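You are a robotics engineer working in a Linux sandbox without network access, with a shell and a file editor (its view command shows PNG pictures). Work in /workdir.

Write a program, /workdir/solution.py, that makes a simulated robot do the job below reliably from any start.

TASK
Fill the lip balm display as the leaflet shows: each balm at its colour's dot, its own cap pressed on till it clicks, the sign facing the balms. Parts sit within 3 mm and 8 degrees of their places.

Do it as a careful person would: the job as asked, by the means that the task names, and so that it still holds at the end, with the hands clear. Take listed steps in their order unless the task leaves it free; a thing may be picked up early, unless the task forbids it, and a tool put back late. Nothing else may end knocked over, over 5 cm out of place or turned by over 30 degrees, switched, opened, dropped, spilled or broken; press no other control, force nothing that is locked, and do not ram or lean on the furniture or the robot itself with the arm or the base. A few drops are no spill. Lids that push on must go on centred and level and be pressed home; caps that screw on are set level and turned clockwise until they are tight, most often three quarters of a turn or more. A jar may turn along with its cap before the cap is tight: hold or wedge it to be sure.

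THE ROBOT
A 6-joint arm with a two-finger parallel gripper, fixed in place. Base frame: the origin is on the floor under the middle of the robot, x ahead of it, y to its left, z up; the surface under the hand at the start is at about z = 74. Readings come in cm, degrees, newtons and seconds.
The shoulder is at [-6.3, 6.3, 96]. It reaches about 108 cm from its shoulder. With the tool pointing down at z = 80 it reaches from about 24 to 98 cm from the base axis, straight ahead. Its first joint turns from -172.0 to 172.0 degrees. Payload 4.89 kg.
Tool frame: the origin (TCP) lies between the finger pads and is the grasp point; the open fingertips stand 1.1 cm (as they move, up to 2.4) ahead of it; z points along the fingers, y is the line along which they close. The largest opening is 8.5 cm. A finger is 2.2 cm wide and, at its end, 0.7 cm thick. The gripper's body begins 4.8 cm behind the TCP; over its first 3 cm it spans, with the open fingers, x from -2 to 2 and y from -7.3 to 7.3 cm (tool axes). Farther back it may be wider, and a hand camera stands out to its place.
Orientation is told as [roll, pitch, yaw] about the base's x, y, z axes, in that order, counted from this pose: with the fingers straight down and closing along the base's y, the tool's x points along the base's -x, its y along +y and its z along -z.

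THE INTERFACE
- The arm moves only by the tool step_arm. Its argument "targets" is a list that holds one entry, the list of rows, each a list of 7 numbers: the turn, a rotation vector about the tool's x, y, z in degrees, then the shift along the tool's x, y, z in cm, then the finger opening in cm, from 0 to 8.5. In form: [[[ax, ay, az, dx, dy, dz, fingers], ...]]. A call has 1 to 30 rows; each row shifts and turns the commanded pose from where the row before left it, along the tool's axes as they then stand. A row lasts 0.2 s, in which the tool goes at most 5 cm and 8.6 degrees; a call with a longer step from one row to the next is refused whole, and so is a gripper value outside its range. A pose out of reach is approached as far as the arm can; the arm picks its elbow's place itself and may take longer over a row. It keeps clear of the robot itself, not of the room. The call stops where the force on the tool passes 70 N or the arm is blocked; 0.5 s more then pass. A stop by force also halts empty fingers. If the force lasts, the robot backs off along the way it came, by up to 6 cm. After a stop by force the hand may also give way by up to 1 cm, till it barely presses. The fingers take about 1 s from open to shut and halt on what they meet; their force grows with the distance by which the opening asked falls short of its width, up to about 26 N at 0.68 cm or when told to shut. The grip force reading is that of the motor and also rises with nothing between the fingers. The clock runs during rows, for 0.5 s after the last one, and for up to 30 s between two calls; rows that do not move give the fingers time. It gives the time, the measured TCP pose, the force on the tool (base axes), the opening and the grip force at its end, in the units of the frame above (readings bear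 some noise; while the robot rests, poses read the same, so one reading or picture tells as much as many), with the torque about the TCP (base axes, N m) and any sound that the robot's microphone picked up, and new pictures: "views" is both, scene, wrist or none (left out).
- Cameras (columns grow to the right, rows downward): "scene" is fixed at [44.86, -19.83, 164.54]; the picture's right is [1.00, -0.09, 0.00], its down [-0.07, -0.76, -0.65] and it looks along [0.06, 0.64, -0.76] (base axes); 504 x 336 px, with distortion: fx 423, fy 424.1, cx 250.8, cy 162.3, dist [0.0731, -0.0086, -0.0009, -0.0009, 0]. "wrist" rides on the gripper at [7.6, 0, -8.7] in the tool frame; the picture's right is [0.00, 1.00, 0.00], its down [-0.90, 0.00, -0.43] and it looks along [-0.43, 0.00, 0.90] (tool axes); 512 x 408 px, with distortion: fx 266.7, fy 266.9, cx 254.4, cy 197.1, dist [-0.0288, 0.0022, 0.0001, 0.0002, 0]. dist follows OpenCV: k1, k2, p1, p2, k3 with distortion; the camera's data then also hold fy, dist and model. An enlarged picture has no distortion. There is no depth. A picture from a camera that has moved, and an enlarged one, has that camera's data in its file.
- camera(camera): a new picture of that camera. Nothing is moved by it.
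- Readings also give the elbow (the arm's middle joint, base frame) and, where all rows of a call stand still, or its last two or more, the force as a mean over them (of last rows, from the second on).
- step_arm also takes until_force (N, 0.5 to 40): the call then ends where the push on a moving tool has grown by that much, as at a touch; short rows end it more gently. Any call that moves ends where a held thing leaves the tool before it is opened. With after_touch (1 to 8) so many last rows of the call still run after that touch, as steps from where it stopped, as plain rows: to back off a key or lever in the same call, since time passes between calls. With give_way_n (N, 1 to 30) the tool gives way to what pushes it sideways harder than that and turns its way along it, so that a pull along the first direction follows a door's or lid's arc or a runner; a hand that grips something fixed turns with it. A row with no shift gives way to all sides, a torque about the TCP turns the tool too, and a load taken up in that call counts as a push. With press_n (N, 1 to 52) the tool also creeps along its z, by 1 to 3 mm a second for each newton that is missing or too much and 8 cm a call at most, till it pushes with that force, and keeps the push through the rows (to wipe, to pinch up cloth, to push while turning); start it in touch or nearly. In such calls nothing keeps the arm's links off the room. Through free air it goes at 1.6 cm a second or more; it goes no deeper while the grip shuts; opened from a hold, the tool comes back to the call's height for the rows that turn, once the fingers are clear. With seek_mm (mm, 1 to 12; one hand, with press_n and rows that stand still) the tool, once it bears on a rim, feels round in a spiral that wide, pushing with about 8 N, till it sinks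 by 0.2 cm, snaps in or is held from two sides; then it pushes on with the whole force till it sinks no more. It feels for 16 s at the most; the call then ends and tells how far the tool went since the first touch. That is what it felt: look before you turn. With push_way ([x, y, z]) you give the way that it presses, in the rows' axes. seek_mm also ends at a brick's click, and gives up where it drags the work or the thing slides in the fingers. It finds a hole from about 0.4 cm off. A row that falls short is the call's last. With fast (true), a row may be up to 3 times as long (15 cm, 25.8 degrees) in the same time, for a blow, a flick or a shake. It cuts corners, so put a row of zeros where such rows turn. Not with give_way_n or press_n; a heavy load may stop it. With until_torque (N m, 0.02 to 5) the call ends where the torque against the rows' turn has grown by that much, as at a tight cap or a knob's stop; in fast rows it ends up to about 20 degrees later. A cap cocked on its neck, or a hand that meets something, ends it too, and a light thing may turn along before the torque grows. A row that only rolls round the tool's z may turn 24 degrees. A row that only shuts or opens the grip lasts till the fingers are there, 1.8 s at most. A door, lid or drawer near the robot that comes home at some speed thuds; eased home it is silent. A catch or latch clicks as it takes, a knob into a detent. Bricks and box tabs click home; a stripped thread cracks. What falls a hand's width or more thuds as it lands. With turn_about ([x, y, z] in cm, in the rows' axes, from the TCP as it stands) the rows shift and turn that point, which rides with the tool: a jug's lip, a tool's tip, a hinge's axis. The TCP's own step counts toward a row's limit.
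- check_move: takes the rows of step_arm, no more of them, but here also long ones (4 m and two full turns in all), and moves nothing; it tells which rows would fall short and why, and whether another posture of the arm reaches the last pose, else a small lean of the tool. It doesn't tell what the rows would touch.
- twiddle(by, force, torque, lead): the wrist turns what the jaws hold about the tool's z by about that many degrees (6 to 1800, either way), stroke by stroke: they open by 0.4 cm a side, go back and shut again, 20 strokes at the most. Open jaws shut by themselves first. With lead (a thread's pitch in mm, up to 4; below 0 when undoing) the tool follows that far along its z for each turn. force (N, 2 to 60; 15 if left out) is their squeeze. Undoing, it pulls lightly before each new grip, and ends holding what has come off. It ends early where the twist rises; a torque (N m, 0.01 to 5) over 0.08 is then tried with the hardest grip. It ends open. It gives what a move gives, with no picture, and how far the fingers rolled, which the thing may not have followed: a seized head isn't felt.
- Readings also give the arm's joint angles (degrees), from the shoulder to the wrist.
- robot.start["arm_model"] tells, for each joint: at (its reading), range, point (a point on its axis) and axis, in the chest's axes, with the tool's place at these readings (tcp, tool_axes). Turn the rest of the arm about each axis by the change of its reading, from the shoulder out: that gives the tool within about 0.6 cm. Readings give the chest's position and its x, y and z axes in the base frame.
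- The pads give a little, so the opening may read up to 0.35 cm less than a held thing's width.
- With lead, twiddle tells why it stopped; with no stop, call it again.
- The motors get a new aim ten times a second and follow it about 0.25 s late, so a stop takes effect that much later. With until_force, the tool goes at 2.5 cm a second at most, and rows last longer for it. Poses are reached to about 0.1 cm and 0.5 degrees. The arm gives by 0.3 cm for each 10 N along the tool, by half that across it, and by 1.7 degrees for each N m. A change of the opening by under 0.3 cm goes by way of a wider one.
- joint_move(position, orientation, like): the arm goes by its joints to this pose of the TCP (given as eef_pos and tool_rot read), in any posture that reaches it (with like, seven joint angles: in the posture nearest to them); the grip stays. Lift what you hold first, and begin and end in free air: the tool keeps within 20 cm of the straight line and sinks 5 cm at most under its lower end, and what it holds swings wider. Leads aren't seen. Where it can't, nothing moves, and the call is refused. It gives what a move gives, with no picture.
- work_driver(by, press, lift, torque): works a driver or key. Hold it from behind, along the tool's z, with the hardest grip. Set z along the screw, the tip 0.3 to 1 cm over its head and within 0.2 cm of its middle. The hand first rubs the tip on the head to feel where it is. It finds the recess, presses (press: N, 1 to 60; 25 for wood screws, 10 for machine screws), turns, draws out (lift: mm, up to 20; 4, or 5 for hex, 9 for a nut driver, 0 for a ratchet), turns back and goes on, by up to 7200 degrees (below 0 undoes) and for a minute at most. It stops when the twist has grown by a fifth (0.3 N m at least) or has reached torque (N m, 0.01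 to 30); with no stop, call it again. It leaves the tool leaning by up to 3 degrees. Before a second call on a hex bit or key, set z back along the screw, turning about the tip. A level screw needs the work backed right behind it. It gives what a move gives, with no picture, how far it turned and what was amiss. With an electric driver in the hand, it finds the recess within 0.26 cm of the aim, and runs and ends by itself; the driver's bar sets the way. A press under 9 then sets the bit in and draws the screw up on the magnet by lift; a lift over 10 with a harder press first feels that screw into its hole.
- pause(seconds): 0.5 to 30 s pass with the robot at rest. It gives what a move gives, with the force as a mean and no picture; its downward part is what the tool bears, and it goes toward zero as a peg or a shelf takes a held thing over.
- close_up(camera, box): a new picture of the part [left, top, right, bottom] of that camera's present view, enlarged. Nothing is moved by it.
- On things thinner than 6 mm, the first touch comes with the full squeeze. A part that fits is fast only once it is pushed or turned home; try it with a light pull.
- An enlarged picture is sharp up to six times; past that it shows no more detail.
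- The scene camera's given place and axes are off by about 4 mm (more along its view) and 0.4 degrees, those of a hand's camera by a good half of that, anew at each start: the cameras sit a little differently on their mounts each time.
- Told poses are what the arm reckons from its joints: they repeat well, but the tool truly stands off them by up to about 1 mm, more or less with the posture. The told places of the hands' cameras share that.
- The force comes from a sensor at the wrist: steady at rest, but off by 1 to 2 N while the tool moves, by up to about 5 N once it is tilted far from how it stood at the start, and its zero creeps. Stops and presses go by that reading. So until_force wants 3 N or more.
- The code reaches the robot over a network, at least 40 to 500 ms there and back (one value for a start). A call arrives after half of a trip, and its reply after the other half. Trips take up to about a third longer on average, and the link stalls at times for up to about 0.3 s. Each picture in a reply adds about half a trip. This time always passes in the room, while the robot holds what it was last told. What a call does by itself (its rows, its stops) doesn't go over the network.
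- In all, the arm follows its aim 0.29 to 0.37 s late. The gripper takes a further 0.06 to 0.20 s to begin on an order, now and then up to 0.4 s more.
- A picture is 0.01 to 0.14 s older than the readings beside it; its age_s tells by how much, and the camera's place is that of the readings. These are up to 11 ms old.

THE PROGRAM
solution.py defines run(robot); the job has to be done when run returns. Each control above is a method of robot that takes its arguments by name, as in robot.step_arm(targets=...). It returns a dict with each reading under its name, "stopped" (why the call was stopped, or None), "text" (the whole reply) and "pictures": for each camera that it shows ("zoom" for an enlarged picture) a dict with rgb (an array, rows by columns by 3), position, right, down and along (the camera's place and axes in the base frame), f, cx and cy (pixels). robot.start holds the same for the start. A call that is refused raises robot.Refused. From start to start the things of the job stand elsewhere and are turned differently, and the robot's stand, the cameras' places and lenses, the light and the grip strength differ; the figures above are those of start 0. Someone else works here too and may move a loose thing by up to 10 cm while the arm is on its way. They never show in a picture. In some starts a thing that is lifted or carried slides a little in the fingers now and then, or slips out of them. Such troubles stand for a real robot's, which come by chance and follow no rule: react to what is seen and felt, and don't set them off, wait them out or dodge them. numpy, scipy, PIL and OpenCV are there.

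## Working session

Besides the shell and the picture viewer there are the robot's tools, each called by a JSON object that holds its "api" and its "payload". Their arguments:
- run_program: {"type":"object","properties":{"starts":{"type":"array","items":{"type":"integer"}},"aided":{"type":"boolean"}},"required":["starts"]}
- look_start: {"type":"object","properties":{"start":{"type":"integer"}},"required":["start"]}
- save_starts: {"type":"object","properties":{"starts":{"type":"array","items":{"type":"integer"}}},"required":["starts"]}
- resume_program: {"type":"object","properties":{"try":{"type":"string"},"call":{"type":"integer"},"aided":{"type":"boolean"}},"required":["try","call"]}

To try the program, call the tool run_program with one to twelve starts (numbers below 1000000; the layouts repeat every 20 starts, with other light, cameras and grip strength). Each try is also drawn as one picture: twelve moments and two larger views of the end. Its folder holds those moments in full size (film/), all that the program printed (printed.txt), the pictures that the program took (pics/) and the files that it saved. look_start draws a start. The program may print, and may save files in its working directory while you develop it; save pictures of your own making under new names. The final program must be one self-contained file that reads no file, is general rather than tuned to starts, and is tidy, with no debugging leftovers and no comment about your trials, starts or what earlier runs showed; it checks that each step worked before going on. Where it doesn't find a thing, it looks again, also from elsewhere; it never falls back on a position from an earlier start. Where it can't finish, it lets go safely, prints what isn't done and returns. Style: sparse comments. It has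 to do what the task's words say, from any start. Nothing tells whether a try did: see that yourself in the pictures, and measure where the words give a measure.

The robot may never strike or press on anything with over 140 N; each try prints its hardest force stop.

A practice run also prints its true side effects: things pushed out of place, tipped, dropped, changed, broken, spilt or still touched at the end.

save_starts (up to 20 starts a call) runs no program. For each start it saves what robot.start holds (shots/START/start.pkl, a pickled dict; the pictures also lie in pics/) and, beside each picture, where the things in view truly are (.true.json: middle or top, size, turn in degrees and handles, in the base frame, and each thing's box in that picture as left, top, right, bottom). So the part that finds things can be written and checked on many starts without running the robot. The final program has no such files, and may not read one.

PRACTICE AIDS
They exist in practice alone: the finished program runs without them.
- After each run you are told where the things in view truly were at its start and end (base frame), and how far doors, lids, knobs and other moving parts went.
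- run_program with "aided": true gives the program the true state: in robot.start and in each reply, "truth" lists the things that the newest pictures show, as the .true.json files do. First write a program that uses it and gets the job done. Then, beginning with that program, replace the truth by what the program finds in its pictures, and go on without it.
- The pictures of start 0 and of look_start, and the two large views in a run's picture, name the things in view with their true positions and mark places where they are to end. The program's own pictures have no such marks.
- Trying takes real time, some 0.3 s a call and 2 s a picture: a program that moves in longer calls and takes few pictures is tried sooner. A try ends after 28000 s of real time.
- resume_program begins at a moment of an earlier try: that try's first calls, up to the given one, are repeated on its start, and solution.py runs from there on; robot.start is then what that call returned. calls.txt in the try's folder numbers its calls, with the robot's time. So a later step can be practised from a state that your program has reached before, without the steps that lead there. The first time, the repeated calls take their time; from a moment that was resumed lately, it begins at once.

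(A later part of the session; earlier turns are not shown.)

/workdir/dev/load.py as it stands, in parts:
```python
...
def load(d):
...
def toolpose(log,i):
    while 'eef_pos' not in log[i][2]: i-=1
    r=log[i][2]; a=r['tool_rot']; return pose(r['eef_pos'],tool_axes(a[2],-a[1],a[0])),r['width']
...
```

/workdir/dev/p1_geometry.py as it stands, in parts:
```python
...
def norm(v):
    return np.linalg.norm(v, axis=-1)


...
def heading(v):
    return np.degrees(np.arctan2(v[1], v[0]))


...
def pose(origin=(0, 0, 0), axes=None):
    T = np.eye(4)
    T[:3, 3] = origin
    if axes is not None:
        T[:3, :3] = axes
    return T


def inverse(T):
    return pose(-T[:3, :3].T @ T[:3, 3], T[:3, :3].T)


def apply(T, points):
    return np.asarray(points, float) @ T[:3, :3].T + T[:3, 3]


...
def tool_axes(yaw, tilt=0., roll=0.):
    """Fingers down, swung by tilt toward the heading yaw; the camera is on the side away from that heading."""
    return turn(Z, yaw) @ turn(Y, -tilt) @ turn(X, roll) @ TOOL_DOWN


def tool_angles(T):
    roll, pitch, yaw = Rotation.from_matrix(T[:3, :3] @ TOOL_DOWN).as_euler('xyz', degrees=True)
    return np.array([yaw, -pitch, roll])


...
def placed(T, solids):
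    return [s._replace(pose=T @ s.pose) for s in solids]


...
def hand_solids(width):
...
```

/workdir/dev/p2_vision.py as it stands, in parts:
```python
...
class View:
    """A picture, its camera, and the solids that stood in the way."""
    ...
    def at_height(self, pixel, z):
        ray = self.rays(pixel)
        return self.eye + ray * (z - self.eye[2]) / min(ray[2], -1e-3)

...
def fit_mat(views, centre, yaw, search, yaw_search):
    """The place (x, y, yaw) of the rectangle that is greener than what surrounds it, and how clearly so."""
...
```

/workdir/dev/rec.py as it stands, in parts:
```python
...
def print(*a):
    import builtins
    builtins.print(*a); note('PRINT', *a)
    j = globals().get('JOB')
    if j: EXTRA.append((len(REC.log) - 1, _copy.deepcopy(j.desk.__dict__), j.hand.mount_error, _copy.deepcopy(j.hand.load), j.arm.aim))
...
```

{"api": "run_program", "payload": {"starts": [20,21,22,23,25,26,27,29,31,34], "aided": true}}

```text
start 20: the program ran to its end; ended at 882 s after 478 calls; force stops 0; side effects: none; picture: runs/009_start20/film.png
truly, at the start (base frame, cm): marble display block middle [53.5, 41.7, 76.0], turned 58.0 degrees; red lip balm middle [29.5, 89.2, 74.8], turned -134.0 degrees; orange lip balm middle [25.3, 81.7, 77.2], turned 132.0 degrees; yellow lip balm middle [46.0, 72.1, 77.8], turned 127.0 degrees; green lip balm middle [37.2, 54.9, 77.2], turned 136.0 degrees; blue lip balm middle [39.8, 70.6, 77.8], turned -108.0 degrees; purple lip balm middle [26.7, 75.4, 77.8], turned 96.0 degrees; header sign middle [78.5, 37.9, 79.6], turned -45.0 degrees; red balm cap middle [66.5, 34.9, 75.6], turned -45.0 degrees; orange balm cap middle [71.5, 23.6, 74.9], turned 135.0 degrees; yellow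 balm cap middle [69.6, 29.8, 75.6], turned 152.0 degrees; green balm cap middle [89.8, 27.1, 75.0], turned -7.0 degrees; blue balm cap middle [59.2, 33.9, 75.0], turned -134.0 degrees; purple balm cap middle [76.7, 32.4, 75.6], turned -45.0 degrees; lip balm kit board middle [56.9, 53.8, 75.8], turned -45.0 degrees; lip balm leaflet middle [66.9, 63.8, 89.0], turned -45.0 degrees
truly, at the end (base frame, cm): marble display block middle [53.5, 41.7, 76.0], turned 58.0 degrees; red lip balm middle [48.7, 32.8, 78.5], turned -127.0 degrees; orange lip balm middle [50.8, 36.2, 78.7], turned 129.0 degrees; yellow lip balm middle [53.1, 39.6, 78.9], turned 124.0 degrees; green lip balm middle [55.2, 42.9, 79.0], turned 134.0 degrees; blue lip balm middle [57.4, 46.3, 79.2], turned -111.0 degrees; purple lip balm middle [59.4, 49.7, 79.3], turned 94.0 degrees; header sign middle [50.9, 43.2, 80.7], turned 58.0 degrees; red balm cap middle [48.6, 32.8, 81.2], turned -47.0 degrees; orange balm cap middle [50.8, 36.2, 81.4], turned 164.0 degrees; yellow balm cap middle [53.0, 39.5, 81.6], turned 150.0 degrees; green balm cap middle [55.2, 42.9, 81.7], turned -127.0 degrees; blue balm cap middle [57.3, 46.2, 81.9], turned -136.0 degrees; purple balm cap middle [59.4, 49.6, 82.1], turned -47.0 degrees; lip balm kit board middle [56.9, 53.8, 75.8], turned -45.0 degrees; lip balm leaflet middle [66.9, 63.8, 89.0], turned -45.0 degrees
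setback: stopped in row 1: the held thing left the tool
the display is filled
WALL 1251 s, calls 479 (1133 s), pictures 109 (134 s)

start 21: the program ran to its end; ended at 624 s after 343 calls; force stops 0; side effects: none; picture: runs/009_start21/film.png
truly, at the start (base frame, cm): marble display block middle [40.2, 41.3, 76.0], turned 167.0 degrees; red lip balm middle [23.2, 75.2, 77.8], turned 37.0 degrees; orange lip balm middle [16.0, 73.3, 77.2], turned 17.0 degrees; yellow lip balm middle [41.4, 63.9, 77.8], turned 31.0 degrees; green lip balm middle [28.4, 59.8, 77.8], turned 141.0 degrees; blue lip balm middle [31.0, 72.5, 77.8], turned 46.0 degrees; purple lip balm middle [23.8, 62.1, 77.8], turned -104.0 degrees; header sign middle [71.4, 30.8, 79.6], turned -45.0 degrees; red balm cap middle [61.3, 25.8, 75.6], turned -7.0 degrees; orange balm cap middle [59.8, 6.9, 75.0], turned -37.0 degrees; yellow balm cap middle [63.2, 22.5, 75.6], turned -157.0 degrees; green balm cap middle [76.2, 12.6, 75.0], turned -78.0 degrees; blue balm cap middle [48.8, 24.6, 75.0], turned -100.0 degrees; purple balm cap middle [65.8, 19.1, 75.6], turned -61.0 degrees; lip balm kit board middle [49.9, 46.7, 75.8], turned -45.0 degrees; lip balm leaflet middle [58.9, 58.5, 89.0], turned -45.0 degrees
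truly, at the end (base frame, cm): marble display block middle [40.2, 41.3, 76.0], turned 167.0 degrees; red lip balm middle [50.0, 39.7, 79.2], turned 39.0 degrees; orange lip balm middle [46.1, 40.6, 79.1], turned -26.0 degrees; yellow lip balm middle [42.2, 41.6, 79.0], turned 2.0 degrees; green lip balm middle [38.3, 42.4, 78.9], turned 157.0 degrees; blue lip balm middle [34.3, 43.2, 78.8], turned 19.0 degrees; purple lip balm middle [30.5, 44.1, 78.7], turned -147.0 degrees; header sign middle [39.2, 38.1, 80.6], turned 167.0 degrees; red balm cap middle [49.9, 39.6, 81.9], turned -6.0 degrees; orange balm cap middle [46.0, 40.5, 81.8], turned -35.0 degrees; yellow balm cap middle [42.1, 41.5, 81.7], turned -156.0 degrees; green balm cap middle [38.2, 42.3, 81.6], turned -76.0 degrees; blue balm cap middle [34.2, 43.1, 81.5], turned -98.0 degrees; purple balm cap middle [30.4, 44.0, 81.4], turned -59.0 degrees; lip balm kit board middle [49.9, 46.7, 75.8], turned -45.0 degrees; lip balm leaflet middle [58.9, 58.5, 89.0], turned -45.0 degrees
the display is filled
WALL 863 s, calls 344 (790 s), pictures 83 (101 s)

start 22: the program ran to its end; ended at 798 s after 413 calls; force stops 0; side effects: none; picture: runs/009_start22/film.png
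truly, at the start (base frame, cm): marble display block middle [53.5, 43.9, 76.1], turned -114.0 degrees; red lip balm middle [47.3, 74.3, 77.8], turned 118.0 degrees; orange lip balm middle [29.9, 70.6, 77.8], turned 29.0 degrees; yellow lip balm middle [55.5, 62.7, 77.8], turned -121.0 degrees; green lip balm middle [47.7, 53.5, 77.8], turned 136.0 degrees; blue lip balm middle [49.5, 70.9, 77.8], turned 26.0 degrees; purple lip balm middle [39.5, 62.2, 77.8], turned 26.0 degrees; header sign middle [82.0, 34.4, 79.6], turned -45.0 degrees; red balm cap middle [66.1, 29.8, 75.0], turned 99.0 degrees; orange balm cap middle [76.8, 19.4, 75.0], turned 127.0 degrees; yellow balm cap middle [62.0, 18.5, 75.0], turned -54.0 degrees; green balm cap middle [90.9, 21.4, 74.9], turned 44.0 degrees; blue balm cap middle [68.6, 33.1, 75.6], turned 118.0 degrees; purple balm cap middle [82.1, 27.9, 75.6], turned -147.0 degrees
truly, at the end (base frame, cm): marble display block middle [53.5, 43.8, 76.1], turned -113.0 degrees; red lip balm middle [56.5, 53.2, 79.4], turned 108.0 degrees; orange lip balm middle [55.0, 49.6, 79.2], turned 22.0 degrees; yellow lip balm middle [53.5, 45.9, 79.1], turned -115.0 degrees; green lip balm middle [51.9, 42.2, 78.9], turned 128.0 degrees; blue lip balm middle [50.2, 38.6, 78.7], turned 18.0 degrees; purple lip balm middle [48.6, 35.0, 78.6], turned 17.0 degrees; header sign middle [55.9, 42.5, 80.8], turned -113.0 degrees; red balm cap middle [56.4, 53.1, 82.1], turned 105.0 degrees; orange balm cap middle [54.9, 49.5, 81.9], turned 133.0 degrees; yellow balm cap middle [53.4, 45.8, 81.8], turned -48.0 degrees; green balm cap middle [51.8, 42.2, 81.6], turned 25.0 degrees; blue balm cap middle [50.2, 38.5, 81.4], turned 124.0 degrees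; purple balm cap middle [48.6, 34.9, 81.3], turned -141.0 degrees; lip balm kit board middle [60.5, 50.3, 75.8], turned -45.0 degrees; lip balm leaflet middle [70.5, 60.3, 89.0], turned -45.0 degrees
setback: the sign is not where it was
setback: the sign is not where it was
setback: the sign is not where it was
setback: the sign is not where it was
setback: the sign is not where it was
the job is not done, or could not be checked
WALL 1105 s, calls 414 (1006 s), pictures 99 (131 s)

start 23: the program ran to its end; ended at 758 s after 412 calls; force stops 0; side effects: none; picture: runs/009_start23/film.png
truly, at the start (base frame, cm): marble display block middle [60.7, 45.0, 76.1], turned 34.0 degrees; red lip balm middle [40.0, 81.4, 77.8], turned -45.0 degrees; orange lip balm middle [32.1, 83.5, 77.8], turned 18.0 degrees; yellow lip balm middle [55.6, 68.7, 77.8], turned -152.0 degrees; green lip balm middle [40.7, 59.8, 74.8], turned -45.0 degrees; blue lip balm middle [49.8, 78.5, 77.8], turned 57.0 degrees; purple lip balm middle [36.9, 66.3, 77.2], turned -43.0 degrees; header sign middle [82.0, 41.4, 79.6], turned -45.0 degrees; red balm cap middle [77.7, 42.2, 75.6], turned -127.0 degrees; orange balm cap middle [77.5, 25.9, 74.9], turned -47.0 degrees; yellow balm cap middle [76.9, 38.3, 75.6], turned -44.0 degrees; green balm cap middle [83.2, 21.2, 75.0], turned 12.0 degrees; blue balm cap middle [65.0, 37.1, 74.9], turned -45.0 degrees; purple balm cap middle [64.8, 27.1, 75.0], turned -42.0 degrees
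truly, at the end (base frame, cm): marble display block middle [60.7, 45.0, 76.1], turned 34.0 degrees; red lip balm middle [52.9, 38.7, 79.0], turned -42.0 degrees; orange lip balm middle [56.2, 41.0, 79.0], turned 5.0 degrees; yellow lip balm middle [59.5, 43.2, 79.0], turned -147.0 degrees; green lip balm middle [62.9, 45.4, 79.0], turned -60.0 degrees; blue lip balm middle [66.2, 47.6, 79.0], turned 61.0 degrees; purple lip balm middle [69.5, 49.9, 79.0], turned -39.0 degrees; header sign middle [59.1, 47.3, 80.8], turned 34.0 degrees; red balm cap middle [52.9, 38.7, 81.7], turned -124.0 degrees; orange balm cap middle [56.2, 41.0, 81.7], turned -46.0 degrees; yellow balm cap middle [59.5, 43.2, 81.7], turned -40.0 degrees; green balm cap middle [62.9, 45.4, 81.7], turned 45.0 degrees; blue balm cap middle [66.2, 47.6, 81.7], turned -68.0 degrees; purple balm cap middle [69.5, 49.9, 81.7], turned -38.0 degrees; lip balm leaflet middle [70.5, 67.4, 89.0], turned -45.0 degrees; lip balm kit board middle [60.5, 57.3, 75.8], turned -45.0 degrees
the display is filled
WALL 1087 s, calls 413 (967 s), pictures 95 (115 s)

start 25: the program ran to its end; ended at 52 s after 25 calls; force stops 3, the hardest at 95 N; side effects: none; picture: runs/009_start25/film.png
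truly, at the start (base frame, cm): marble display block middle [52.0, 51.3, 76.1], turned -137.0 degrees; red lip balm middle [29.8, 87.4, 77.2], turned 51.0 degrees; orange lip balm middle [21.1, 77.9, 77.2], turned 90.0 degrees; yellow lip balm middle [49.7, 70.5, 77.8], turned -172.0 degrees; green lip balm middle [34.9, 64.0, 77.8], turned 7.0 degrees; blue lip balm middle [43.3, 75.0, 77.8], turned -64.0 degrees; purple lip balm middle [28.4, 70.7, 77.8], turned 152.0 degrees; header sign middle [78.5, 37.9, 79.6], turned -45.0 degrees; red balm cap middle [64.6, 31.0, 74.9], turned -42.0 degrees; orange balm cap middle [72.5, 23.7, 74.9], turned 136.0 degrees; yellow balm cap middle [69.9, 30.5, 75.6], turned -160.0 degrees; green balm cap middle [76.5, 22.1, 75.6], turned -66.0 degrees; blue balm cap middle [64.1, 36.7, 75.6], turned -33.0 degrees; purple balm cap middle [60.5, 29.6, 75.0], turned -104.0 degrees; lip balm kit board middle [56.9, 53.8, 75.8], turned -45.0 degrees; lip balm leaflet middle [66.9, 63.8, 89.0], turned -45.0 degrees
truly, at the end (base frame, cm): marble display block middle [52.0, 51.3, 76.1], turned -137.0 degrees; red lip balm middle [29.8, 87.4, 77.2], turned 51.0 degrees; orange lip balm middle [21.1, 77.9, 77.2], turned 90.0 degrees; yellow lip balm middle [49.7, 70.5, 77.8], turned -172.0 degrees; green lip balm middle [34.9, 64.0, 77.8], turned 7.0 degrees; blue lip balm middle [43.3, 75.0, 77.8], turned -64.0 degrees; purple lip balm middle [28.4, 70.7, 77.8], turned 152.0 degrees; header sign middle [78.5, 37.9, 79.6], turned -45.0 degrees; red balm cap middle [64.6, 31.0, 74.9], turned -42.0 degrees; orange balm cap middle [72.5, 23.7, 74.9], turned 136.0 degrees; yellow balm cap middle [69.9, 30.5, 75.6], turned -160.0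 degrees; green balm cap middle [76.5, 22.1, 75.6], turned -66.0 degrees; blue balm cap middle [64.1, 36.7, 75.6], turned -33.0 degrees; purple balm cap middle [60.5, 29.6, 75.0], turned -104.0 degrees
setback: stopped in row 7: the force on the tool passed its limit at 76 N (the readings are from after the stop)
setback: stopped in row 7: the force on the tool passed its limit at 95 N (the readings are from after the stop)
setback: stopped in row 7: the force on the tool passed its limit at 70 N (the readings are from after the stop)
not in place: red balm, orange balm, yellow balm, green balm, blue balm, purple balm, red cap, orange cap, yellow cap, green cap, blue cap, purple cap, sign
the job is not done, or could not be checked
WALL 81 s, calls 26 (52 s), pictures 9 (14 s)

start 26: the program ran to its end; ended at 896 s after 400 calls; force stops 0; side effects: none; picture: runs/009_start26/film.png
truly, at the start (base frame, cm): marble display block middle [39.8, 32.7, 75.5], turned 124.0 degrees; red lip balm middle [37.3, 66.3, 77.8], turned -12.0 degrees; orange lip balm middle [22.4, 66.3, 74.8], turned -135.0 degrees; yellow lip balm middle [45.0, 61.3, 77.8], turned 42.0 degrees; green lip balm middle [33.2, 53.2, 77.8], turned 110.0 degrees; blue lip balm middle [42.6, 65.1, 77.8], turned 171.0 degrees; purple lip balm middle [32.8, 63.5, 77.8], turned 159.0 degrees; header sign middle [78.5, 23.8, 79.6], turned -45.0 degrees; red balm cap middle [56.0, 14.7, 75.0], turned -24.0 degrees; orange balm cap middle [76.9, 12.6, 75.6], turned -45.0 degrees; yellow balm cap middle [70.4, 16.0, 75.6], turned 40.0 degrees; green balm cap middle [64.1, 11.8, 75.0], turned 29.0 degrees; blue balm cap middle [62.6, 24.1, 75.6], turned 61.0 degrees; purple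 balm cap middle [70.2, 10.1, 75.0], turned -145.0 degrees; lip balm leaflet middle [66.9, 49.7, 89.0], turned -45.0 degrees; lip balm kit board middle [56.9, 39.7, 75.8], turned -45.0 degrees
truly, at the end (base frame, cm): marble display block middle [39.8, 32.7, 75.5], turned 124.0 degrees; red lip balm middle [46.0, 24.8, 78.4], turned -8.0 degrees; orange lip balm middle [43.7, 28.1, 78.4], turned -96.0 degrees; yellow lip balm middle [41.5, 31.5, 78.4], turned 45.0 degrees; green lip balm middle [39.3, 34.8, 78.4], turned 129.0 degrees; blue lip balm middle [37.1, 38.1, 78.4], turned 159.0 degrees; purple lip balm middle [35.0, 41.4, 78.4], turned 179.0 degrees; header sign middle [37.4, 31.1, 80.2], turned 124.0 degrees; red balm cap middle [46.0, 24.8, 81.1], turned -35.0 degrees; orange balm cap middle [43.7, 28.1, 81.1], turned -71.0 degrees; yellow balm cap middle [41.5, 31.5, 81.1], turned 13.0 degrees; green balm cap middle [39.3, 34.8, 81.1], turned 2.0 degrees; blue balm cap middle [37.1, 38.1, 81.1], turned 34.0 degrees; purple balm cap middle [35.0, 41.4, 81.1], turned -172.0 degrees; lip balm kit board middle [56.9, 39.7, 75.8], turned -45.0 degrees; lip balm leaflet middle [66.9, 49.7, 89.0], turned -45.0 degrees
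setback: stopped in row 7: the held thing left the tool
setback: the sign is not where it was
setback: the sign is not where it was
the display is filled
WALL 1159 s, calls 401 (1061 s), pictures 97 (157 s)

start 27: the program ran to its end; ended at 677 s after 379 calls; force stops 1, the hardest at 70 N; side effects: none; picture: runs/009_start27/film.png
truly, at the start (base frame, cm): marble display block middle [58.4, 41.6, 76.1], turned 49.0 degrees; red lip balm middle [40.0, 74.3, 77.8], turned -45.0 degrees; orange lip balm middle [33.8, 60.1, 77.2], turned 159.0 degrees; yellow lip balm middle [54.3, 65.3, 77.8], turned -79.0 degrees; green lip balm middle [42.2, 53.4, 77.2], turned -73.0 degrees; blue lip balm middle [44.9, 69.4, 77.8], turned -45.0 degrees; purple lip balm middle [40.7, 60.0, 77.8], turned -164.0 degrees; header sign middle [82.0, 34.4, 79.6], turned -45.0 degrees; red balm cap middle [67.2, 31.8, 75.6], turned 42.0 degrees; orange balm cap middle [82.5, 25.5, 75.6], turned -153.0 degrees; yellow balm cap middle [69.5, 26.0, 74.9], turned 131.0 degrees; green balm cap middle [85.1, 12.2, 75.0], turned 121.0 degrees; blue balm cap middle [69.8, 38.4, 75.6], turned -2.0 degrees; purple balm cap middle [64.3, 22.5, 75.0], turned -164.0 degrees
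truly, at the end (base frame, cm): marble display block middle [58.4, 41.6, 76.1], turned 49.0 degrees; red lip balm middle [52.4, 33.6, 79.0], turned -38.0 degrees; orange lip balm middle [55.1, 36.6, 79.0], turned 164.0 degrees; yellow lip balm middle [57.8, 39.6, 79.0], turned -75.0 degrees; green lip balm middle [60.4, 42.6, 79.0], turned -69.0 degrees; blue lip balm middle [63.1, 45.6, 79.0], turned -41.0 degrees; purple lip balm middle [65.7, 48.6, 79.0], turned -160.0 degrees; header sign middle [56.3, 43.6, 80.8], turned 49.0 degrees; red balm cap middle [52.4, 33.6, 81.7], turned 47.0 degrees; orange balm cap middle [55.1, 36.6, 81.7], turned -147.0 degrees; yellow balm cap middle [57.8, 39.6, 81.7], turned 168.0 degrees; green balm cap middle [60.4, 42.6, 81.7], turned 124.0 degrees; blue balm cap middle [63.1, 45.6, 81.7], turned 2.0 degrees; purple balm cap middle [65.7, 48.6, 81.7], turned -160.0 degrees; lip balm leaflet middle [70.5, 60.3, 89.0], turned -45.0 degrees; lip balm kit board middle [60.5, 50.3, 75.8], turned -45.0 degrees
setback: stopped in row 8: the force on the tool passed its limit at 70 N (the readings are from after the stop)
the display is filled
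WALL 990 s, calls 380 (878 s), pictures 92 (112 s)

start 29: the program ran to its end; ended at 932 s after 473 calls; force stops 0; side effects: none; picture: runs/009_start29/film.png
truly, at the start (base frame, cm): marble display block middle [46.1, 34.2, 76.0], turned 37.0 degrees; red lip balm middle [22.7, 66.6, 74.8], turned -128.0 degrees; orange lip balm middle [24.7, 61.6, 77.8], turned 32.0 degrees; yellow lip balm middle [45.6, 59.5, 77.8], turned -41.0 degrees; green lip balm middle [36.3, 48.8, 77.8], turned -165.0 degrees; blue lip balm middle [41.4, 58.8, 77.8], turned -45.0 degrees; purple lip balm middle [28.4, 58.1, 77.8], turned 47.0 degrees; header sign middle [78.5, 23.8, 79.6], turned -45.0 degrees; red balm cap middle [62.8, 18.9, 74.9], turned 138.0 degrees; orange balm cap middle [74.0, 11.6, 75.6], turned 15.0 degrees; yellow balm cap middle [70.7, 15.8, 75.6], turned -133.0 degrees; green balm cap middle [87.0, 6.8, 75.0], turned 120.0 degrees; blue balm cap middle [52.0, 25.4, 75.0], turned 167.0 degrees; purple balm cap middle [74.7, 17.6, 75.6], turned -4.0 degrees
truly, at the end (base frame, cm): marble display block middle [46.1, 34.2, 76.0], turned 37.0 degrees; red lip balm middle [38.4, 27.4, 78.5], turned 155.0 degrees; orange lip balm middle [41.7, 29.9, 78.7], turned 24.0 degrees; yellow lip balm middle [44.9, 32.2, 78.8], turned -49.0 degrees; green lip balm middle [48.0, 34.6, 79.0], turned -152.0 degrees; blue lip balm middle [51.3, 37.1, 79.1], turned -53.0 degrees; purple lip balm middle [54.5, 39.5, 79.3], turned 39.0 degrees; header sign middle [44.2, 36.3, 80.7], turned 37.0 degrees; red balm cap middle [38.3, 27.3, 81.2], turned 169.0 degrees; orange balm cap middle [41.7, 29.8, 81.4], turned 22.0 degrees; yellow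 balm cap middle [44.8, 32.1, 81.5], turned -126.0 degrees; green balm cap middle [48.0, 34.5, 81.7], turned 130.0 degrees; blue balm cap middle [51.2, 37.0, 81.9], turned 174.0 degrees; purple balm cap middle [54.4, 39.4, 82.0], turned 163.0 degrees; lip balm kit board middle [56.9, 39.7, 75.8], turned -45.0 degrees; lip balm leaflet middle [66.9, 49.7, 89.0], turned -45.0 degrees
setback: the purple cap is not between the fingers
setback: stopped in row 13: the held thing left the tool
the display is filled
WALL 1261 s, calls 474 (1145 s), pictures 109 (140 s)

start 31: the program ran to its end; ended at 817 s after 432 calls; force stops 0; side effects: none; picture: runs/009_start31/film.png
truly, at the start (base frame, cm): marble display block middle [50.5, 42.6, 76.0], turned -10.0 degrees; red lip balm middle [36.1, 80.1, 74.8], turned 43.0 degrees; orange lip balm middle [32.7, 61.4, 77.2], turned 162.0 degrees; yellow lip balm middle [53.4, 60.9, 77.8], turned -45.0 degrees; green lip balm middle [39.2, 54.2, 74.8], turned -45.0 degrees; blue lip balm middle [52.5, 67.4, 77.8], turned 56.0 degrees; purple lip balm middle [38.8, 60.2, 77.8], turned -53.0 degrees; header sign middle [85.6, 30.8, 79.6], turned -45.0 degrees; red balm cap middle [77.8, 31.3, 75.6], turned -45.0 degrees; orange balm cap middle [84.9, 14.1, 75.6], turned 134.0 degrees; yellow balm cap middle [72.6, 23.6, 74.9], turned 133.0 degrees; green balm cap middle [95.2, 17.5, 75.0], turned -27.0 degrees; blue balm cap middle [63.6, 27.6, 75.0], turned -87.0 degrees; purple balm cap middle [72.9, 14.0, 75.0], turned -29.0 degrees
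truly, at the end (base frame, cm): marble display block middle [50.5, 42.6, 76.0], turned -10.0 degrees; red lip balm middle [40.5, 43.5, 78.6], turned -87.0 degrees; orange lip balm middle [44.4, 42.7, 78.7], turned 167.0 degrees; yellow lip balm middle [48.3, 42.0, 78.8], turned -55.0 degrees; green lip balm middle [52.2, 41.3, 78.9], turned 8.0 degrees; blue lip balm middle [56.1, 40.6, 79.0], turned 60.0 degrees; purple lip balm middle [60.1, 40.0, 79.1], turned -77.0 degrees; header sign middle [50.9, 45.2, 80.8], turned -10.0 degrees; red balm cap middle [40.4, 43.4, 81.3], turned -41.0 degrees; orange balm cap middle [44.3, 42.6, 81.4], turned 138.0 degrees; yellow balm cap middle [48.2, 41.9, 81.5], turned 14.0 degrees; green balm cap middle [52.1, 41.2, 81.6], turned -22.0 degrees; blue balm cap middle [56.1, 40.5, 81.7], turned -82.0 degrees; purple balm cap middle [60.1, 39.9, 81.8], turned -25.0 degrees; lip balm kit board middle [64.0, 46.7, 75.8], turned -45.0 degrees; lip balm leaflet middle [74.0, 56.7, 89.0], turned -45.0 degrees
the display is filled
WALL 1097 s, calls 433 (998 s), pictures 99 (130 s)

start 34: the program ran to its end; ended at 829 s after 375 calls; force stops 0; side effects: none; picture: runs/009_start34/film.png
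truly, at the start (base frame, cm): marble display block middle [44.5, 54.5, 76.1], turned 51.0 degrees; red lip balm middle [32.8, 81.4, 77.8], turned -45.0 degrees; orange lip balm middle [17.7, 75.7, 74.8], turned 134.0 degrees; yellow lip balm middle [47.2, 72.0, 77.8], turned -84.0 degrees; green lip balm middle [36.9, 64.4, 77.8], turned 120.0 degrees; blue lip balm middle [39.2, 81.1, 77.8], turned -121.0 degrees; purple lip balm middle [23.7, 75.1, 77.8], turned 121.0 degrees; header sign middle [74.9, 41.5, 79.6], turned -45.0 degrees; red balm cap middle [61.7, 44.8, 75.6], turned 5.0 degrees; orange balm cap middle [54.6, 24.8, 75.0], turned -120.0 degrees; yellow balm cap middle [53.1, 29.4, 75.0], turned -81.0 degrees; green balm cap middle [75.7, 25.9, 75.6], turned 24.0 degrees; blue balm cap middle [51.2, 45.3, 75.0], turned -96.0 degrees; purple balm cap middle [72.3, 35.7, 75.6], turned -174.0 degrees
truly, at the end (base frame, cm): marble display block middle [44.5, 54.6, 76.1], turned 51.0 degrees; red lip balm middle [38.9, 46.3, 79.0], turned -39.0 degrees; orange lip balm middle [41.4, 49.4, 79.0], turned 92.0 degrees; yellow lip balm middle [43.9, 52.5, 79.0], turned -93.0 degrees; green lip balm middle [46.4, 55.5, 79.0], turned 125.0 degrees; blue lip balm middle [48.9, 58.7, 79.0], turned -115.0 degrees; purple lip balm middle [51.4, 61.8, 79.0], turned 127.0 degrees; header sign middle [42.2, 56.4, 80.8], turned 51.0 degrees; red balm cap middle [38.9, 46.3, 81.7], turned 11.0 degrees; orange balm cap middle [41.4, 49.4, 81.7], turned -114.0 degrees; yellow balm cap middle [43.9, 52.5, 81.7], turned -75.0 degrees; green balm cap middle [46.4, 55.5, 81.7], turned 31.0 degrees; blue balm cap middle [48.9, 58.7, 81.7], turned -90.0 degrees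; purple balm cap middle [51.4, 61.8, 81.7], turned -169.0 degrees; lip balm kit board middle [53.4, 57.4, 75.8], turned -45.0 degrees; lip balm leaflet middle [63.4, 67.4, 89.0], turned -45.0 degrees
setback: the sign does not go home
the display is filled
WALL 1119 s, calls 376 (1031 s), pictures 89 (146 s)
```

```bash
cd /workdir; cat runs/009_start25/notes.txt | cut -c1-150; grep -n -B6 -A3 PRINT runs/009_start27/notes.txt | cut -c1-170 | head -30; cat > dev/stops.py <<'EOF'
exec(open('/workdir/dev/load.py').read())
np.set_printoptions(precision=1,suppress=True,linewidth=200)
for d in sys.argv[1:]:
    log,ex=pickle.load(open(f'runs/{d}/log.pkl','rb'))
    for i,(n,kw,r,dt) in enumerate(log):
        s=str(r.get('stopped'))
        if s!='None' and 'changed by as much' not in s and 'held thing' not in s:
            T,w=toolpose(log,i); P,_=toolpose(log,i-1); m=ex[0][1]['mat']
            print(d,i,s[:70],'\n  from',apply(inverse(m),P[:3,3]),tool_angles(P),'at',apply(inverse(m),T[:3,3]),tool_angles(T),'F',np.array(r['force']),'tq',r['wrist_torque'],'joints',r['joint angles'],'elbow',apply(inverse(m),r['elbow']))
EOF
python3 dev/stops.py 009_start25 009_start27
```

```text
0 t0 mat [55.25 17.28] -45.03 0.05
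7 t15 PRINT setback: stopped in row 7: the force on the tool passed its limit at 76 N (the readings are from after the stop)
8 t16 mat [55.00 17.59] -45.16 0.05
15 t32 PRINT setback: stopped in row 7: the force on the tool passed its limit at 95 N (the readings are from after the stop)
16 t34 mat [55.00 17.59] -45.16 0.05
23 t49 PRINT setback: stopped in row 7: the force on the tool passed its limit at 70 N (the readings are from after the stop)
25 t52 PRINT not in place: red balm, orange balm, yellow balm, green balm, blue balm, purple balm, red cap, orange cap, yellow cap, green cap, blue ca
25 t52 PRINT the job is not done, or could not be checked
25 t52 PRINT WALL 81 s, calls 26 (52 s), pictures 9 (14 s)
1-0 t0 mat [56.43 18.58] -45.44 0.05
2:7 t15 PRINT setback: stopped in row 8: the force on the tool passed its limit at 70 N (the readings are from after the stop)
3-8 t16 mat [61.49 50.52] -44.69 0.05
4-17 t35 mat again [60.49 49.94] -44.85 0.14
5-17 t35 block 0.99 1112 [0.20 -0.17 0.67]
--
227-378 t674 fitted (cap green) 0.82 0.08 [0.01 0.08 -0.03] 0.58
228-378 t674 fitted (cap blue) 0.83 0.05 [-0.05 -0.02 -0.00] 0.30
229-378 t674 fitted (cap purple) 0.86 0.12 [-0.11 -0.06 -0.01] 0.65
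230-378 t674 fitted (cap yellow) 0.78 0.06 [-0.02 -0.05 -0.01] 0.74
231-378 t674 sign 2 0.96 288 0.77 [56.22 43.59 80.85]
232-378 t674 fitted (sign None) 1 0.07 [0.07 0.05 0.02] 0.67
233:379 t677 PRINT the display is filled
234:379 t677 PRINT WALL 990 s, calls 380 (878 s), pictures 92 (112 s)
009_start25 7 stopped in row 7: the force on the tool passed its limit at 76 N (the  
  from [ 12.1 -11.   25.7] [45.  -0.1 -0.1] at [ 24.2 -10.9  26.1] [44.9 -0.2 -0.4] F [-1.8  3.7  1.8] tq [-0.16, -0.13, 0.09] joints [-20.3, 14.3, 0.0, 95.0, 109.6, 90.3, -65.1] elbow [-13.3 -42.   63.2]
009_start25 15 stopped in row 7: the force on the tool passed its limit at 95 N (the  
  from [ 11.3 -10.9  25.8] [44.9 -0.   0.4] at [ 24.2 -10.9  26.1] [44.8 -0.  -0.4] F [-3.4  3.6  1.2] tq [-0.02, -0.08, 0.02] joints [-20.3, 14.3, 0.0, 94.9, 109.5, 90.1, -65.2] elbow [-13.3 -42.   63.2]
009_start25 23 stopped in row 7: the force on the tool passed its limit at 70 N (the  
  from [ 11.4 -10.9  25.8] [44.8 -0.1  0.4] at [ 23.5 -10.9  25.8] [44.7 -0.1  0.9] F [-4.2  3.   1.8] tq [-0.14, -0.08, -0.06] joints [-20.2, 14.2, 0.0, 95.3, 108.6, 89.7, -64.9] elbow [-13.5 -42.   63.2]
009_start27 7 stopped in row 8: the force on the tool passed its limit at 70 N (the  
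  from [ 12.  -10.9  25.8] [44.7 -0.   0.2] at [ 28.7 -10.9  25.9] [44.7 -0.1  0.2] F [-1.1  1.9  1.3] tq [-0.06, -0.05, 0.03] joints [-20.8, 20.3, 0.0, 87.1, 107.2, 90.0, -65.5] elbow [ -9.1 -42.2  61.9]
```

View /workdir/runs/009_start25/film.png

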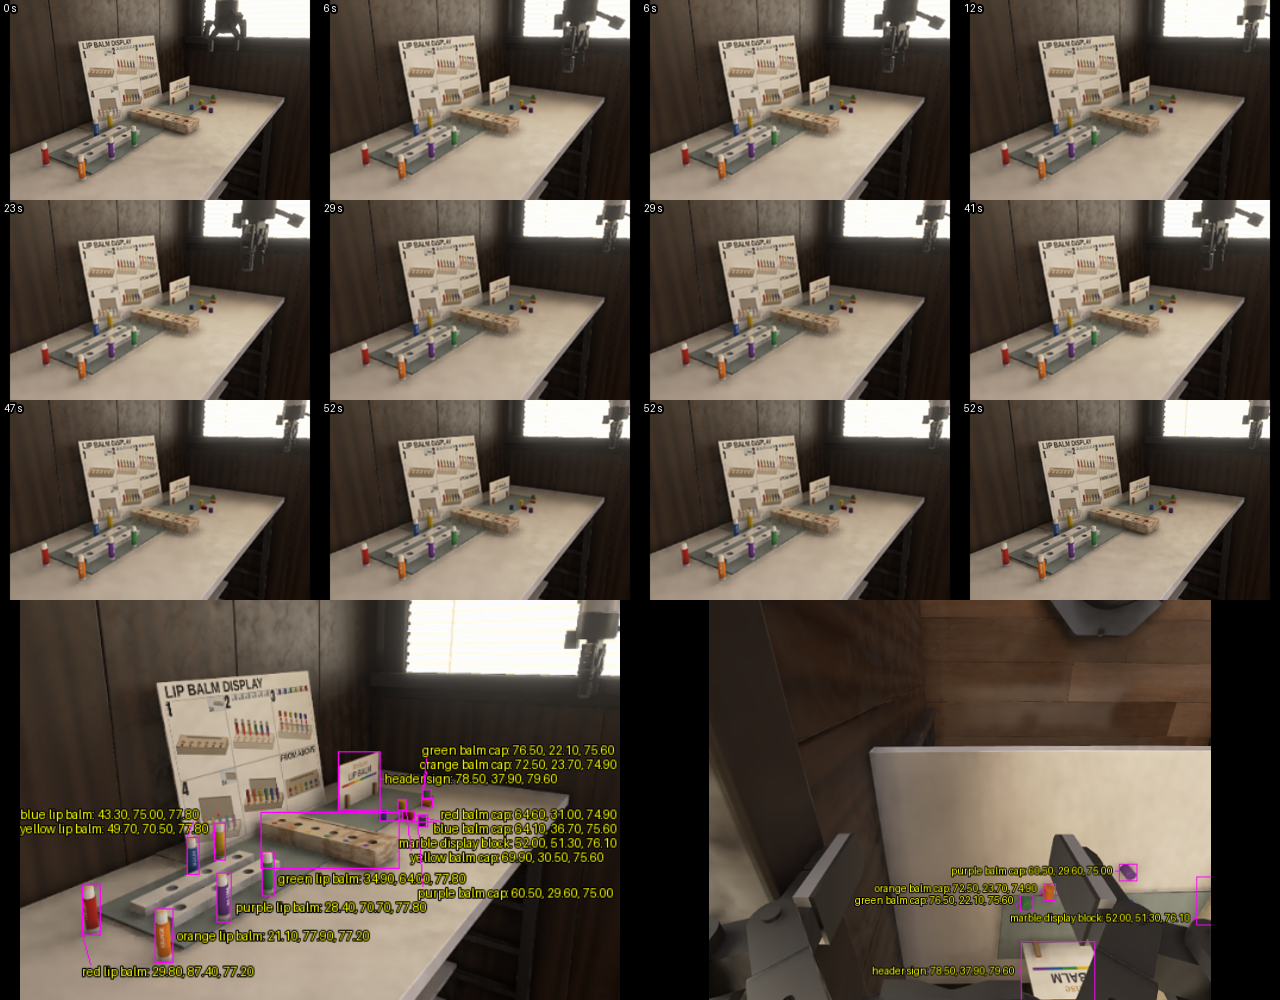

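{"api": "save_starts", "payload": {"starts": [20,21,22,23,24,25,26,27,28,29,30,31,32,33,34,35,36,37,38,39]}}

```text
shots/20: start.pkl, pics/000_scene.true.json, pics/000_wrist.true.json
shots/21: start.pkl, pics/000_scene.true.json, pics/000_wrist.true.json
shots/22: start.pkl, pics/000_scene.true.json, pics/000_wrist.true.json
shots/23: start.pkl, pics/000_scene.true.json, pics/000_wrist.true.json
shots/24: start.pkl, pics/000_scene.true.json, pics/000_wrist.true.json
shots/25: start.pkl, pics/000_scene.true.json, pics/000_wrist.true.json
shots/26: start.pkl, pics/000_scene.true.json, pics/000_wrist.true.json
shots/27: start.pkl, pics/000_scene.true.json, pics/000_wrist.true.json
shots/28: start.pkl, pics/000_scene.true.json, pics/000_wrist.true.json
shots/29: start.pkl, pics/000_scene.true.json, pics/000_wrist.true.json
shots/30: start.pkl, pics/000_scene.true.json, pics/000_wrist.true.json
shots/31: start.pkl, pics/000_scene.true.json, pics/000_wrist.true.json
shots/32: start.pkl, pics/000_scene.true.json, pics/000_wrist.true.json
shots/33: start.pkl, pics/000_scene.true.json, pics/000_wrist.true.json
shots/34: start.pkl, pics/000_scene.true.json, pics/000_wrist.true.json
shots/35: start.pkl, pics/000_scene.true.json, pics/000_wrist.true.json
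shots/36: start.pkl, pics/000_scene.true.json, pics/000_wrist.true.json
shots/37: start.pkl, pics/000_scene.true.json, pics/000_wrist.true.json
shots/38: start.pkl, pics/000_scene.true.json, pics/000_wrist.true.json
shots/39: start.pkl, pics/000_scene.true.json, pics/000_wrist.true.json
```

{"api": "save_starts", "payload": {"starts": [40,41,42,43,44,45,46,47,48,49,50,51,52,53,54,55,56,57,58,59]}}

```text
shots/40: start.pkl, pics/000_scene.true.json, pics/000_wrist.true.json
shots/41: start.pkl, pics/000_scene.true.json, pics/000_wrist.true.json
shots/42: start.pkl, pics/000_scene.true.json, pics/000_wrist.true.json
shots/43: start.pkl, pics/000_scene.true.json, pics/000_wrist.true.json
shots/44: start.pkl, pics/000_scene.true.json, pics/000_wrist.true.json
shots/45: start.pkl, pics/000_scene.true.json, pics/000_wrist.true.json
shots/46: start.pkl, pics/000_scene.true.json, pics/000_wrist.true.json
shots/47: start.pkl, pics/000_scene.true.json, pics/000_wrist.true.json
shots/48: start.pkl, pics/000_scene.true.json, pics/000_wrist.true.json
shots/49: start.pkl, pics/000_scene.true.json, pics/000_wrist.true.json
shots/50: start.pkl, pics/000_scene.true.json, pics/000_wrist.true.json
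shots/51: start.pkl, pics/000_scene.true.json, pics/000_wrist.true.json
shots/52: start.pkl, pics/000_scene.true.json, pics/000_wrist.true.json
shots/53: start.pkl, pics/000_scene.true.json, pics/000_wrist.true.json
shots/54: start.pkl, pics/000_scene.true.json, pics/000_wrist.true.json
shots/55: start.pkl, pics/000_scene.true.json, pics/000_wrist.true.json
shots/56: start.pkl, pics/000_scene.true.json, pics/000_wrist.true.json
shots/57: start.pkl, pics/000_scene.true.json, pics/000_wrist.true.json
shots/58: start.pkl, pics/000_scene.true.json, pics/000_wrist.true.json
shots/59: start.pkl, pics/000_scene.true.json, pics/000_wrist.true.json
```

```bash
cd /workdir; cat > dev/t_mat2.py <<'EOF'
exec(open('/workdir/dev/load.py').read())
np.set_printoptions(precision=1,suppress=True,linewidth=200)
def true_mat(st):
    TR={t['name']:t for f in glob.glob(f'shots/{st}/pics/000_*.true.json') for t in json.load(open(f))['things']}
    return np.array(TR['header sign']['centre'][:2])-[21.55,-15.9]
if __name__=='__main__':
  for st in range(60):
    s=pickle.load(open(f'shots/{st}/start.pkl','rb')); p=s['pictures']; a=s['tool_rot']; T=pose(s['eef_pos'],tool_axes(a[2],-a[1],a[0]))
    scene=View(p['scene']); views=[scene,View(p['wrist'],None,placed(T,hand_solids(8.5)))]
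    c=scene.at_height(scene.centre,74.6); m=true_mat(st)
    place,yaw,score=fit_mat(views,c,heading(c)-90,44,88)
    print(st,'tcp',T[:3,3],'cam',scene.eye,'centre-mat',c[:2]-m,'err',place-m,'%.1f %.3f'%(yaw+45,score),'BAD' if norm(place-m)>3 else '')
EOF
python3 dev/t_mat2.py; python3 - <<'EOF'
import cv2,numpy as np
ims=[cv2.resize(cv2.imread(f'/workdir/shots/{s}/pics/000_{c}.png'),(504,336)) for s in (25,27) for c in ('scene','wrist')]
cv2.imwrite('/workdir/pics/a.png',np.vstack([np.hstack(ims[:2]),np.hstack(ims[2:])]))
EOF
```

```text
0 tcp [ 14.4  46.1 103.8] cam [ 44.9 -19.8 164.5] centre-mat [-5.   2.3] err [0.1 0.2] 0.6 0.064 
1 tcp [ 40.8  23.1 108.6] cam [-17.9  43.  169. ] centre-mat [ -7.8 -15.3] err [ 0.4 -0.3] -0.0 0.078 
2 tcp [ 38.5  45.4 106.3] cam [-20.8  64.8 139.1] centre-mat [  4.2 -12.8] err [-0.4  0.6] -0.5 0.083 
3 tcp [ 52.2  20.5 100.2] cam [-16.1  53.5 150.9] centre-mat [ 8.5 -5. ] err [-0.3 -0.2] 0.3 0.064 
4 tcp [ 31.5  46.3 103.3] cam [-37.2  76.8 106.4] centre-mat [ 23.4 -19.4] err [ 0.3 -0.5] -0.4 0.052 
5 tcp [ 36.8  22.7 110.2] cam [-30.6  57.9 142.2] centre-mat [ 3.3 -4.7] err [ 0.1 -0.1] 1.1 0.058 
6 tcp [ 12.9  41.4 103. ] cam [ 29.4  11.4 181.5] centre-mat [-7.7 -6.9] err [-0.4  0. ] -0.4 0.089 
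7 tcp [ 39.1  36.3 109.3] cam [-10.7  54.9 146.1] centre-mat [ 6.  -8.9] err [-0.1 -0.2] -0.5 0.060 
8 tcp [ 47.4  21.4 107.6] cam [-17.9  34.  140.6] centre-mat [ 7.8 -5.8] err [-0.5  0.2] -0.3 0.066 
9 tcp [ 39.6  49.7 105.7] cam [-40.3  62.3 116.1] centre-mat [ 15.5 -10.9] err [-0.5 -0.1] 0.0 0.067 
10 tcp [ 54.6  12.4 107. ] cam [-34.2  57.  136.5] centre-mat [  7.4 -13.1] err [-0.3  0.5] 0.1 0.076 
11 tcp [ 23.9  58.8 106.1] cam [ 42.4  13.7 185.6] centre-mat [-3.2 -9.3] err [-1.5  1. ] -0.7 0.068 
12 tcp [ 33.2  45.7 100. ] cam [-34.5  48.2 123.7] centre-mat [27.9 -4.4] err [-0.1  0.7] 0.3 0.073 
13 tcp [ 15.5  41.  110.1] cam [-39.4  47.4 141.6] centre-mat [  0.6 -12.1] err [-0.5 -0.4] -0.5 0.065 
14 tcp [ 53.   18.2 108.2] cam [-23.   52.3 156.4] centre-mat [ -5.9 -14.2] err [-0.6 -0.8] 0.3 0.069 
15 tcp [  9.9  54.6 102.8] cam [ 43.4   2.1 179.8] centre-mat [-0.5 -9. ] err [-0.4 -0.7] -0.0 0.075 
16 tcp [ 19.1  53.  102.2] cam [-28.3  47.8 137.5] centre-mat [ 7.3 -5. ] err [0.2 0.1] 0.7 0.059 
17 tcp [ 40.8  16.6 107.2] cam [ 11.1  24.2 178.2] centre-mat [-6.1 -2. ] err [-0.4 -0.9] 0.5 0.080 
18 tcp [ 30.7  33.9 103.1] cam [ 21.1  18.2 182.3] centre-mat [-1.9 -8.8] err [-0.1 -0.3] 0.6 0.075 
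19 tcp [ 56.    2.7 107.3] cam [-29.4  39.7 156.9] centre-mat [3.7 0.2] err [0.6 0.3] -0.6 0.054 
20 tcp [ 50.8  23.6 100.4] cam [-28.5  64.6 152.4] centre-mat [ 3.3 -4.9] err [-0.2 -0. ] -0.7 0.065 
21 tcp [ 53.4  17.1 104.4] cam [-22.6  36.5 165.9] centre-mat [ 0.4 -4.3] err [ 0.4 -0.5] 0.3 0.062 
22 tcp [  7.7  57.6 105.4] cam [ 33.6  19.6 182.4] centre-mat [-2.6 -6.9] err [-0.1 -0.2] 0.1 0.071 
23 tcp [  8.3  47.7 105.2] cam [ -2.3  47.2 167.2] centre-mat [  4.9 -10.4] err [ 0.4 -0.2] 0.7 0.056 
24 tcp [ 54.4  18.9 100.9] cam [-28.4  53.1 147.9] centre-mat [-1.7 -8.4] err [-0.1 -0.4] 0.8 0.080 
25 tcp [ 50.3  30.2 101.2] cam [-39.4  71.5 111.5] centre-mat [34.  -8.8] err [ -1.7 -36.5] -0.0 0.053 BAD
26 tcp [ 45.2  36.2 108.9] cam [ 50.7 -27.3 162.3] centre-mat [-7.4 -2.9] err [-0.  -0.2] -0.0 0.102 
27 tcp [ 56.1  -1.  106.1] cam [ -1.   41.4 162.3] centre-mat [  6.4 -16.7] err [ -4.  -31.7] -0.4 0.050 BAD
28 tcp [ 54.1  -9.3 104.2] cam [-21.3  62.3 136.2] centre-mat [  3.3 -13.6] err [ -6.2 -33.3] 0.3 0.057 BAD
29 tcp [ 12.8  44.8 106.5] cam [ 35.5  10.8 186.1] centre-mat [-5. -6.] err [-0.9  0.9] 0.6 0.068 
30 tcp [  4.8  45.3 109.7] cam [ 26.1  11.9 179.1] centre-mat [-4.2 -7.3] err [-0.  -0.5] 0.2 0.082 
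31 tcp [ 32.3  44.7 108.9] cam [-29.9  51.8 139.5] centre-mat [10.1 -4.9] err [1.1 1. ] 1.3 0.061 
32 tcp [ 25.7  35.1 100.2] cam [ 56.   -2.2 182.1] centre-mat [ -6.3 -11.7] err [ 0.8 -0.5] 0.9 0.065 
33 tcp [ 25.4  47.8 104.2] cam [-50.9  50.8 109.8] centre-mat [56.8 -3.1] err [27.  19.5] 53.9 0.029 BAD
34 tcp [ 13.7  58.2 106. ] cam [ 35.    9.3 175.6] centre-mat [ -4.5 -12.4] err [ 0.  -0.1] 0.5 0.071 
35 tcp [ 36.2  49.5 109.4] cam [ 40.4 -20.7 166.3] centre-mat [-3.3 -1.7] err [ 0.  -0.4] 0.1 0.088 
36 tcp [ 63.9  -3.8 109.7] cam [-28.1  46.  138.5] centre-mat [ 9.4 -5.2] err [-0.7 -0.2] -0.0 0.072 
37 tcp [ 46.3  26.6 105.7] cam [-30.2  62.  148.1] centre-mat [-5.9 -5.6] err [-0.8  0.4] -0.9 0.066 
38 tcp [ 53.2  17.6 100.2] cam [ 42.   14.5 186.7] centre-mat [-3.5 -8.5] err [1.5 0.3] -0.6 0.058 
39 tcp [ 52.3  20.1 105.1] cam [-28.3  41.5 158. ] centre-mat [ 3.  -0.1] err [-0.  -0.3] -0.5 0.077 
40 tcp [ 55.5   7.5 110.4] cam [-34.2  46.3 147.8] centre-mat [ 9.  -3.5] err [ 0.3 -0.1] -1.4 0.053 
41 tcp [  6.8  58.9 100.7] cam [-44.4  40.4 139.7] centre-mat [  5.4 -13.1] err [-0.3  0.1] 0.2 0.062 
42 tcp [ 30.8  42.8 104.4] cam [ 42.1  22.8 182.1] centre-mat [-5.  -9.6] err [-0.9 -0.6] -0.4 0.075 
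43 tcp [37.9 48.  99.6] cam [ 27.1  33.1 178.2] centre-mat [ -4.5 -10.8] err [-0.7  0.2] -0.1 0.074 
44 tcp [ 35.2  39.3 105.3] cam [-22.3  35.9 157.9] centre-mat [-3.6 -8.2] err [-0.1  0.4] 0.3 0.090 
45 tcp [ 45.8  32.3 107.7] cam [-40.3  66.2 113.2] centre-mat [32.3 -6.6] err [ -3.2 -38.3] -0.4 0.033 BAD
46 tcp [ 18.1  39.2 106.6] cam [ 51.1 -31.7 158.2] centre-mat [-7.3  5.6] err [-0.6  0.2] 0.3 0.089 
47 tcp [ 53.   18.2 108.3] cam [-14.8  58.2 139.7] centre-mat [11.4 -9.5] err [-0.5 -0.6] 0.1 0.071 
48 tcp [ 56.   -3.5 106.8] cam [-14.6  43.6 149.3] centre-mat [ 2.2 -9.9] err [ -5.  -32.9] -0.4 0.073 BAD
49 tcp [ 48.9  22.8 102.4] cam [-31.4  54.2 142.6] centre-mat [-5.7 -7.3] err [-0.3  0.2] -0.2 0.073 
50 tcp [ 11.8  44.7 108.5] cam [ 22.7  24.1 181.2] centre-mat [ 3.6 -6.2] err [-0.2 -0.2] -0.3 0.085 
51 tcp [ 55.1  16.4 104.9] cam [-20.7  41.7 154.5] centre-mat [ 7.9 -5.4] err [-0.2 -0.1] -0.7 0.062 
52 tcp [ 55.9  -3.3 103.9] cam [-21.3  56.2 145.9] centre-mat [ 8.9 -9.8] err [ 0.7 -1. ] 0.2 0.062 
53 tcp [ 52.1  20.6 101.9] cam [-13.9  41.6 169.8] centre-mat [-2.5 -2.4] err [-0.1 -0.2] 0.3 0.077 
54 tcp [ 35.8  24.2 107.1] cam [-20.1  53.2 159. ] centre-mat [ -7.4 -14.3] err [ 0.5 -0.4] -1.1 0.055 
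55 tcp [ 39.9  35.6 106.3] cam [-30.3  55.3 149.7] centre-mat [ -3.1 -10.8] err [-0.1  0.1] 0.1 0.084 
56 tcp [ 11.1  46.2 110.4] cam [ 28.5   1.4 174.7] centre-mat [-0.9 -2.3] err [ 0.1 -0.2] 0.2 0.073 
57 tcp [23.  46.  99.8] cam [ 33.3  18.  181.6] centre-mat [-4.6 -6.6] err [0.3 0.1] 0.2 0.059 
58 tcp [ 35.2  39.4 110. ] cam [ 29.3  29.2 186.7] centre-mat [ -6.9 -13.1] err [-0.4  0.2] -0.4 0.075 
59 tcp [ 55.1  -2.  109.1] cam [ 27.8  18.4 186.1] centre-mat [-7.6 -5.1] err [ 0.1 -0.5] -0.2 0.071 
```

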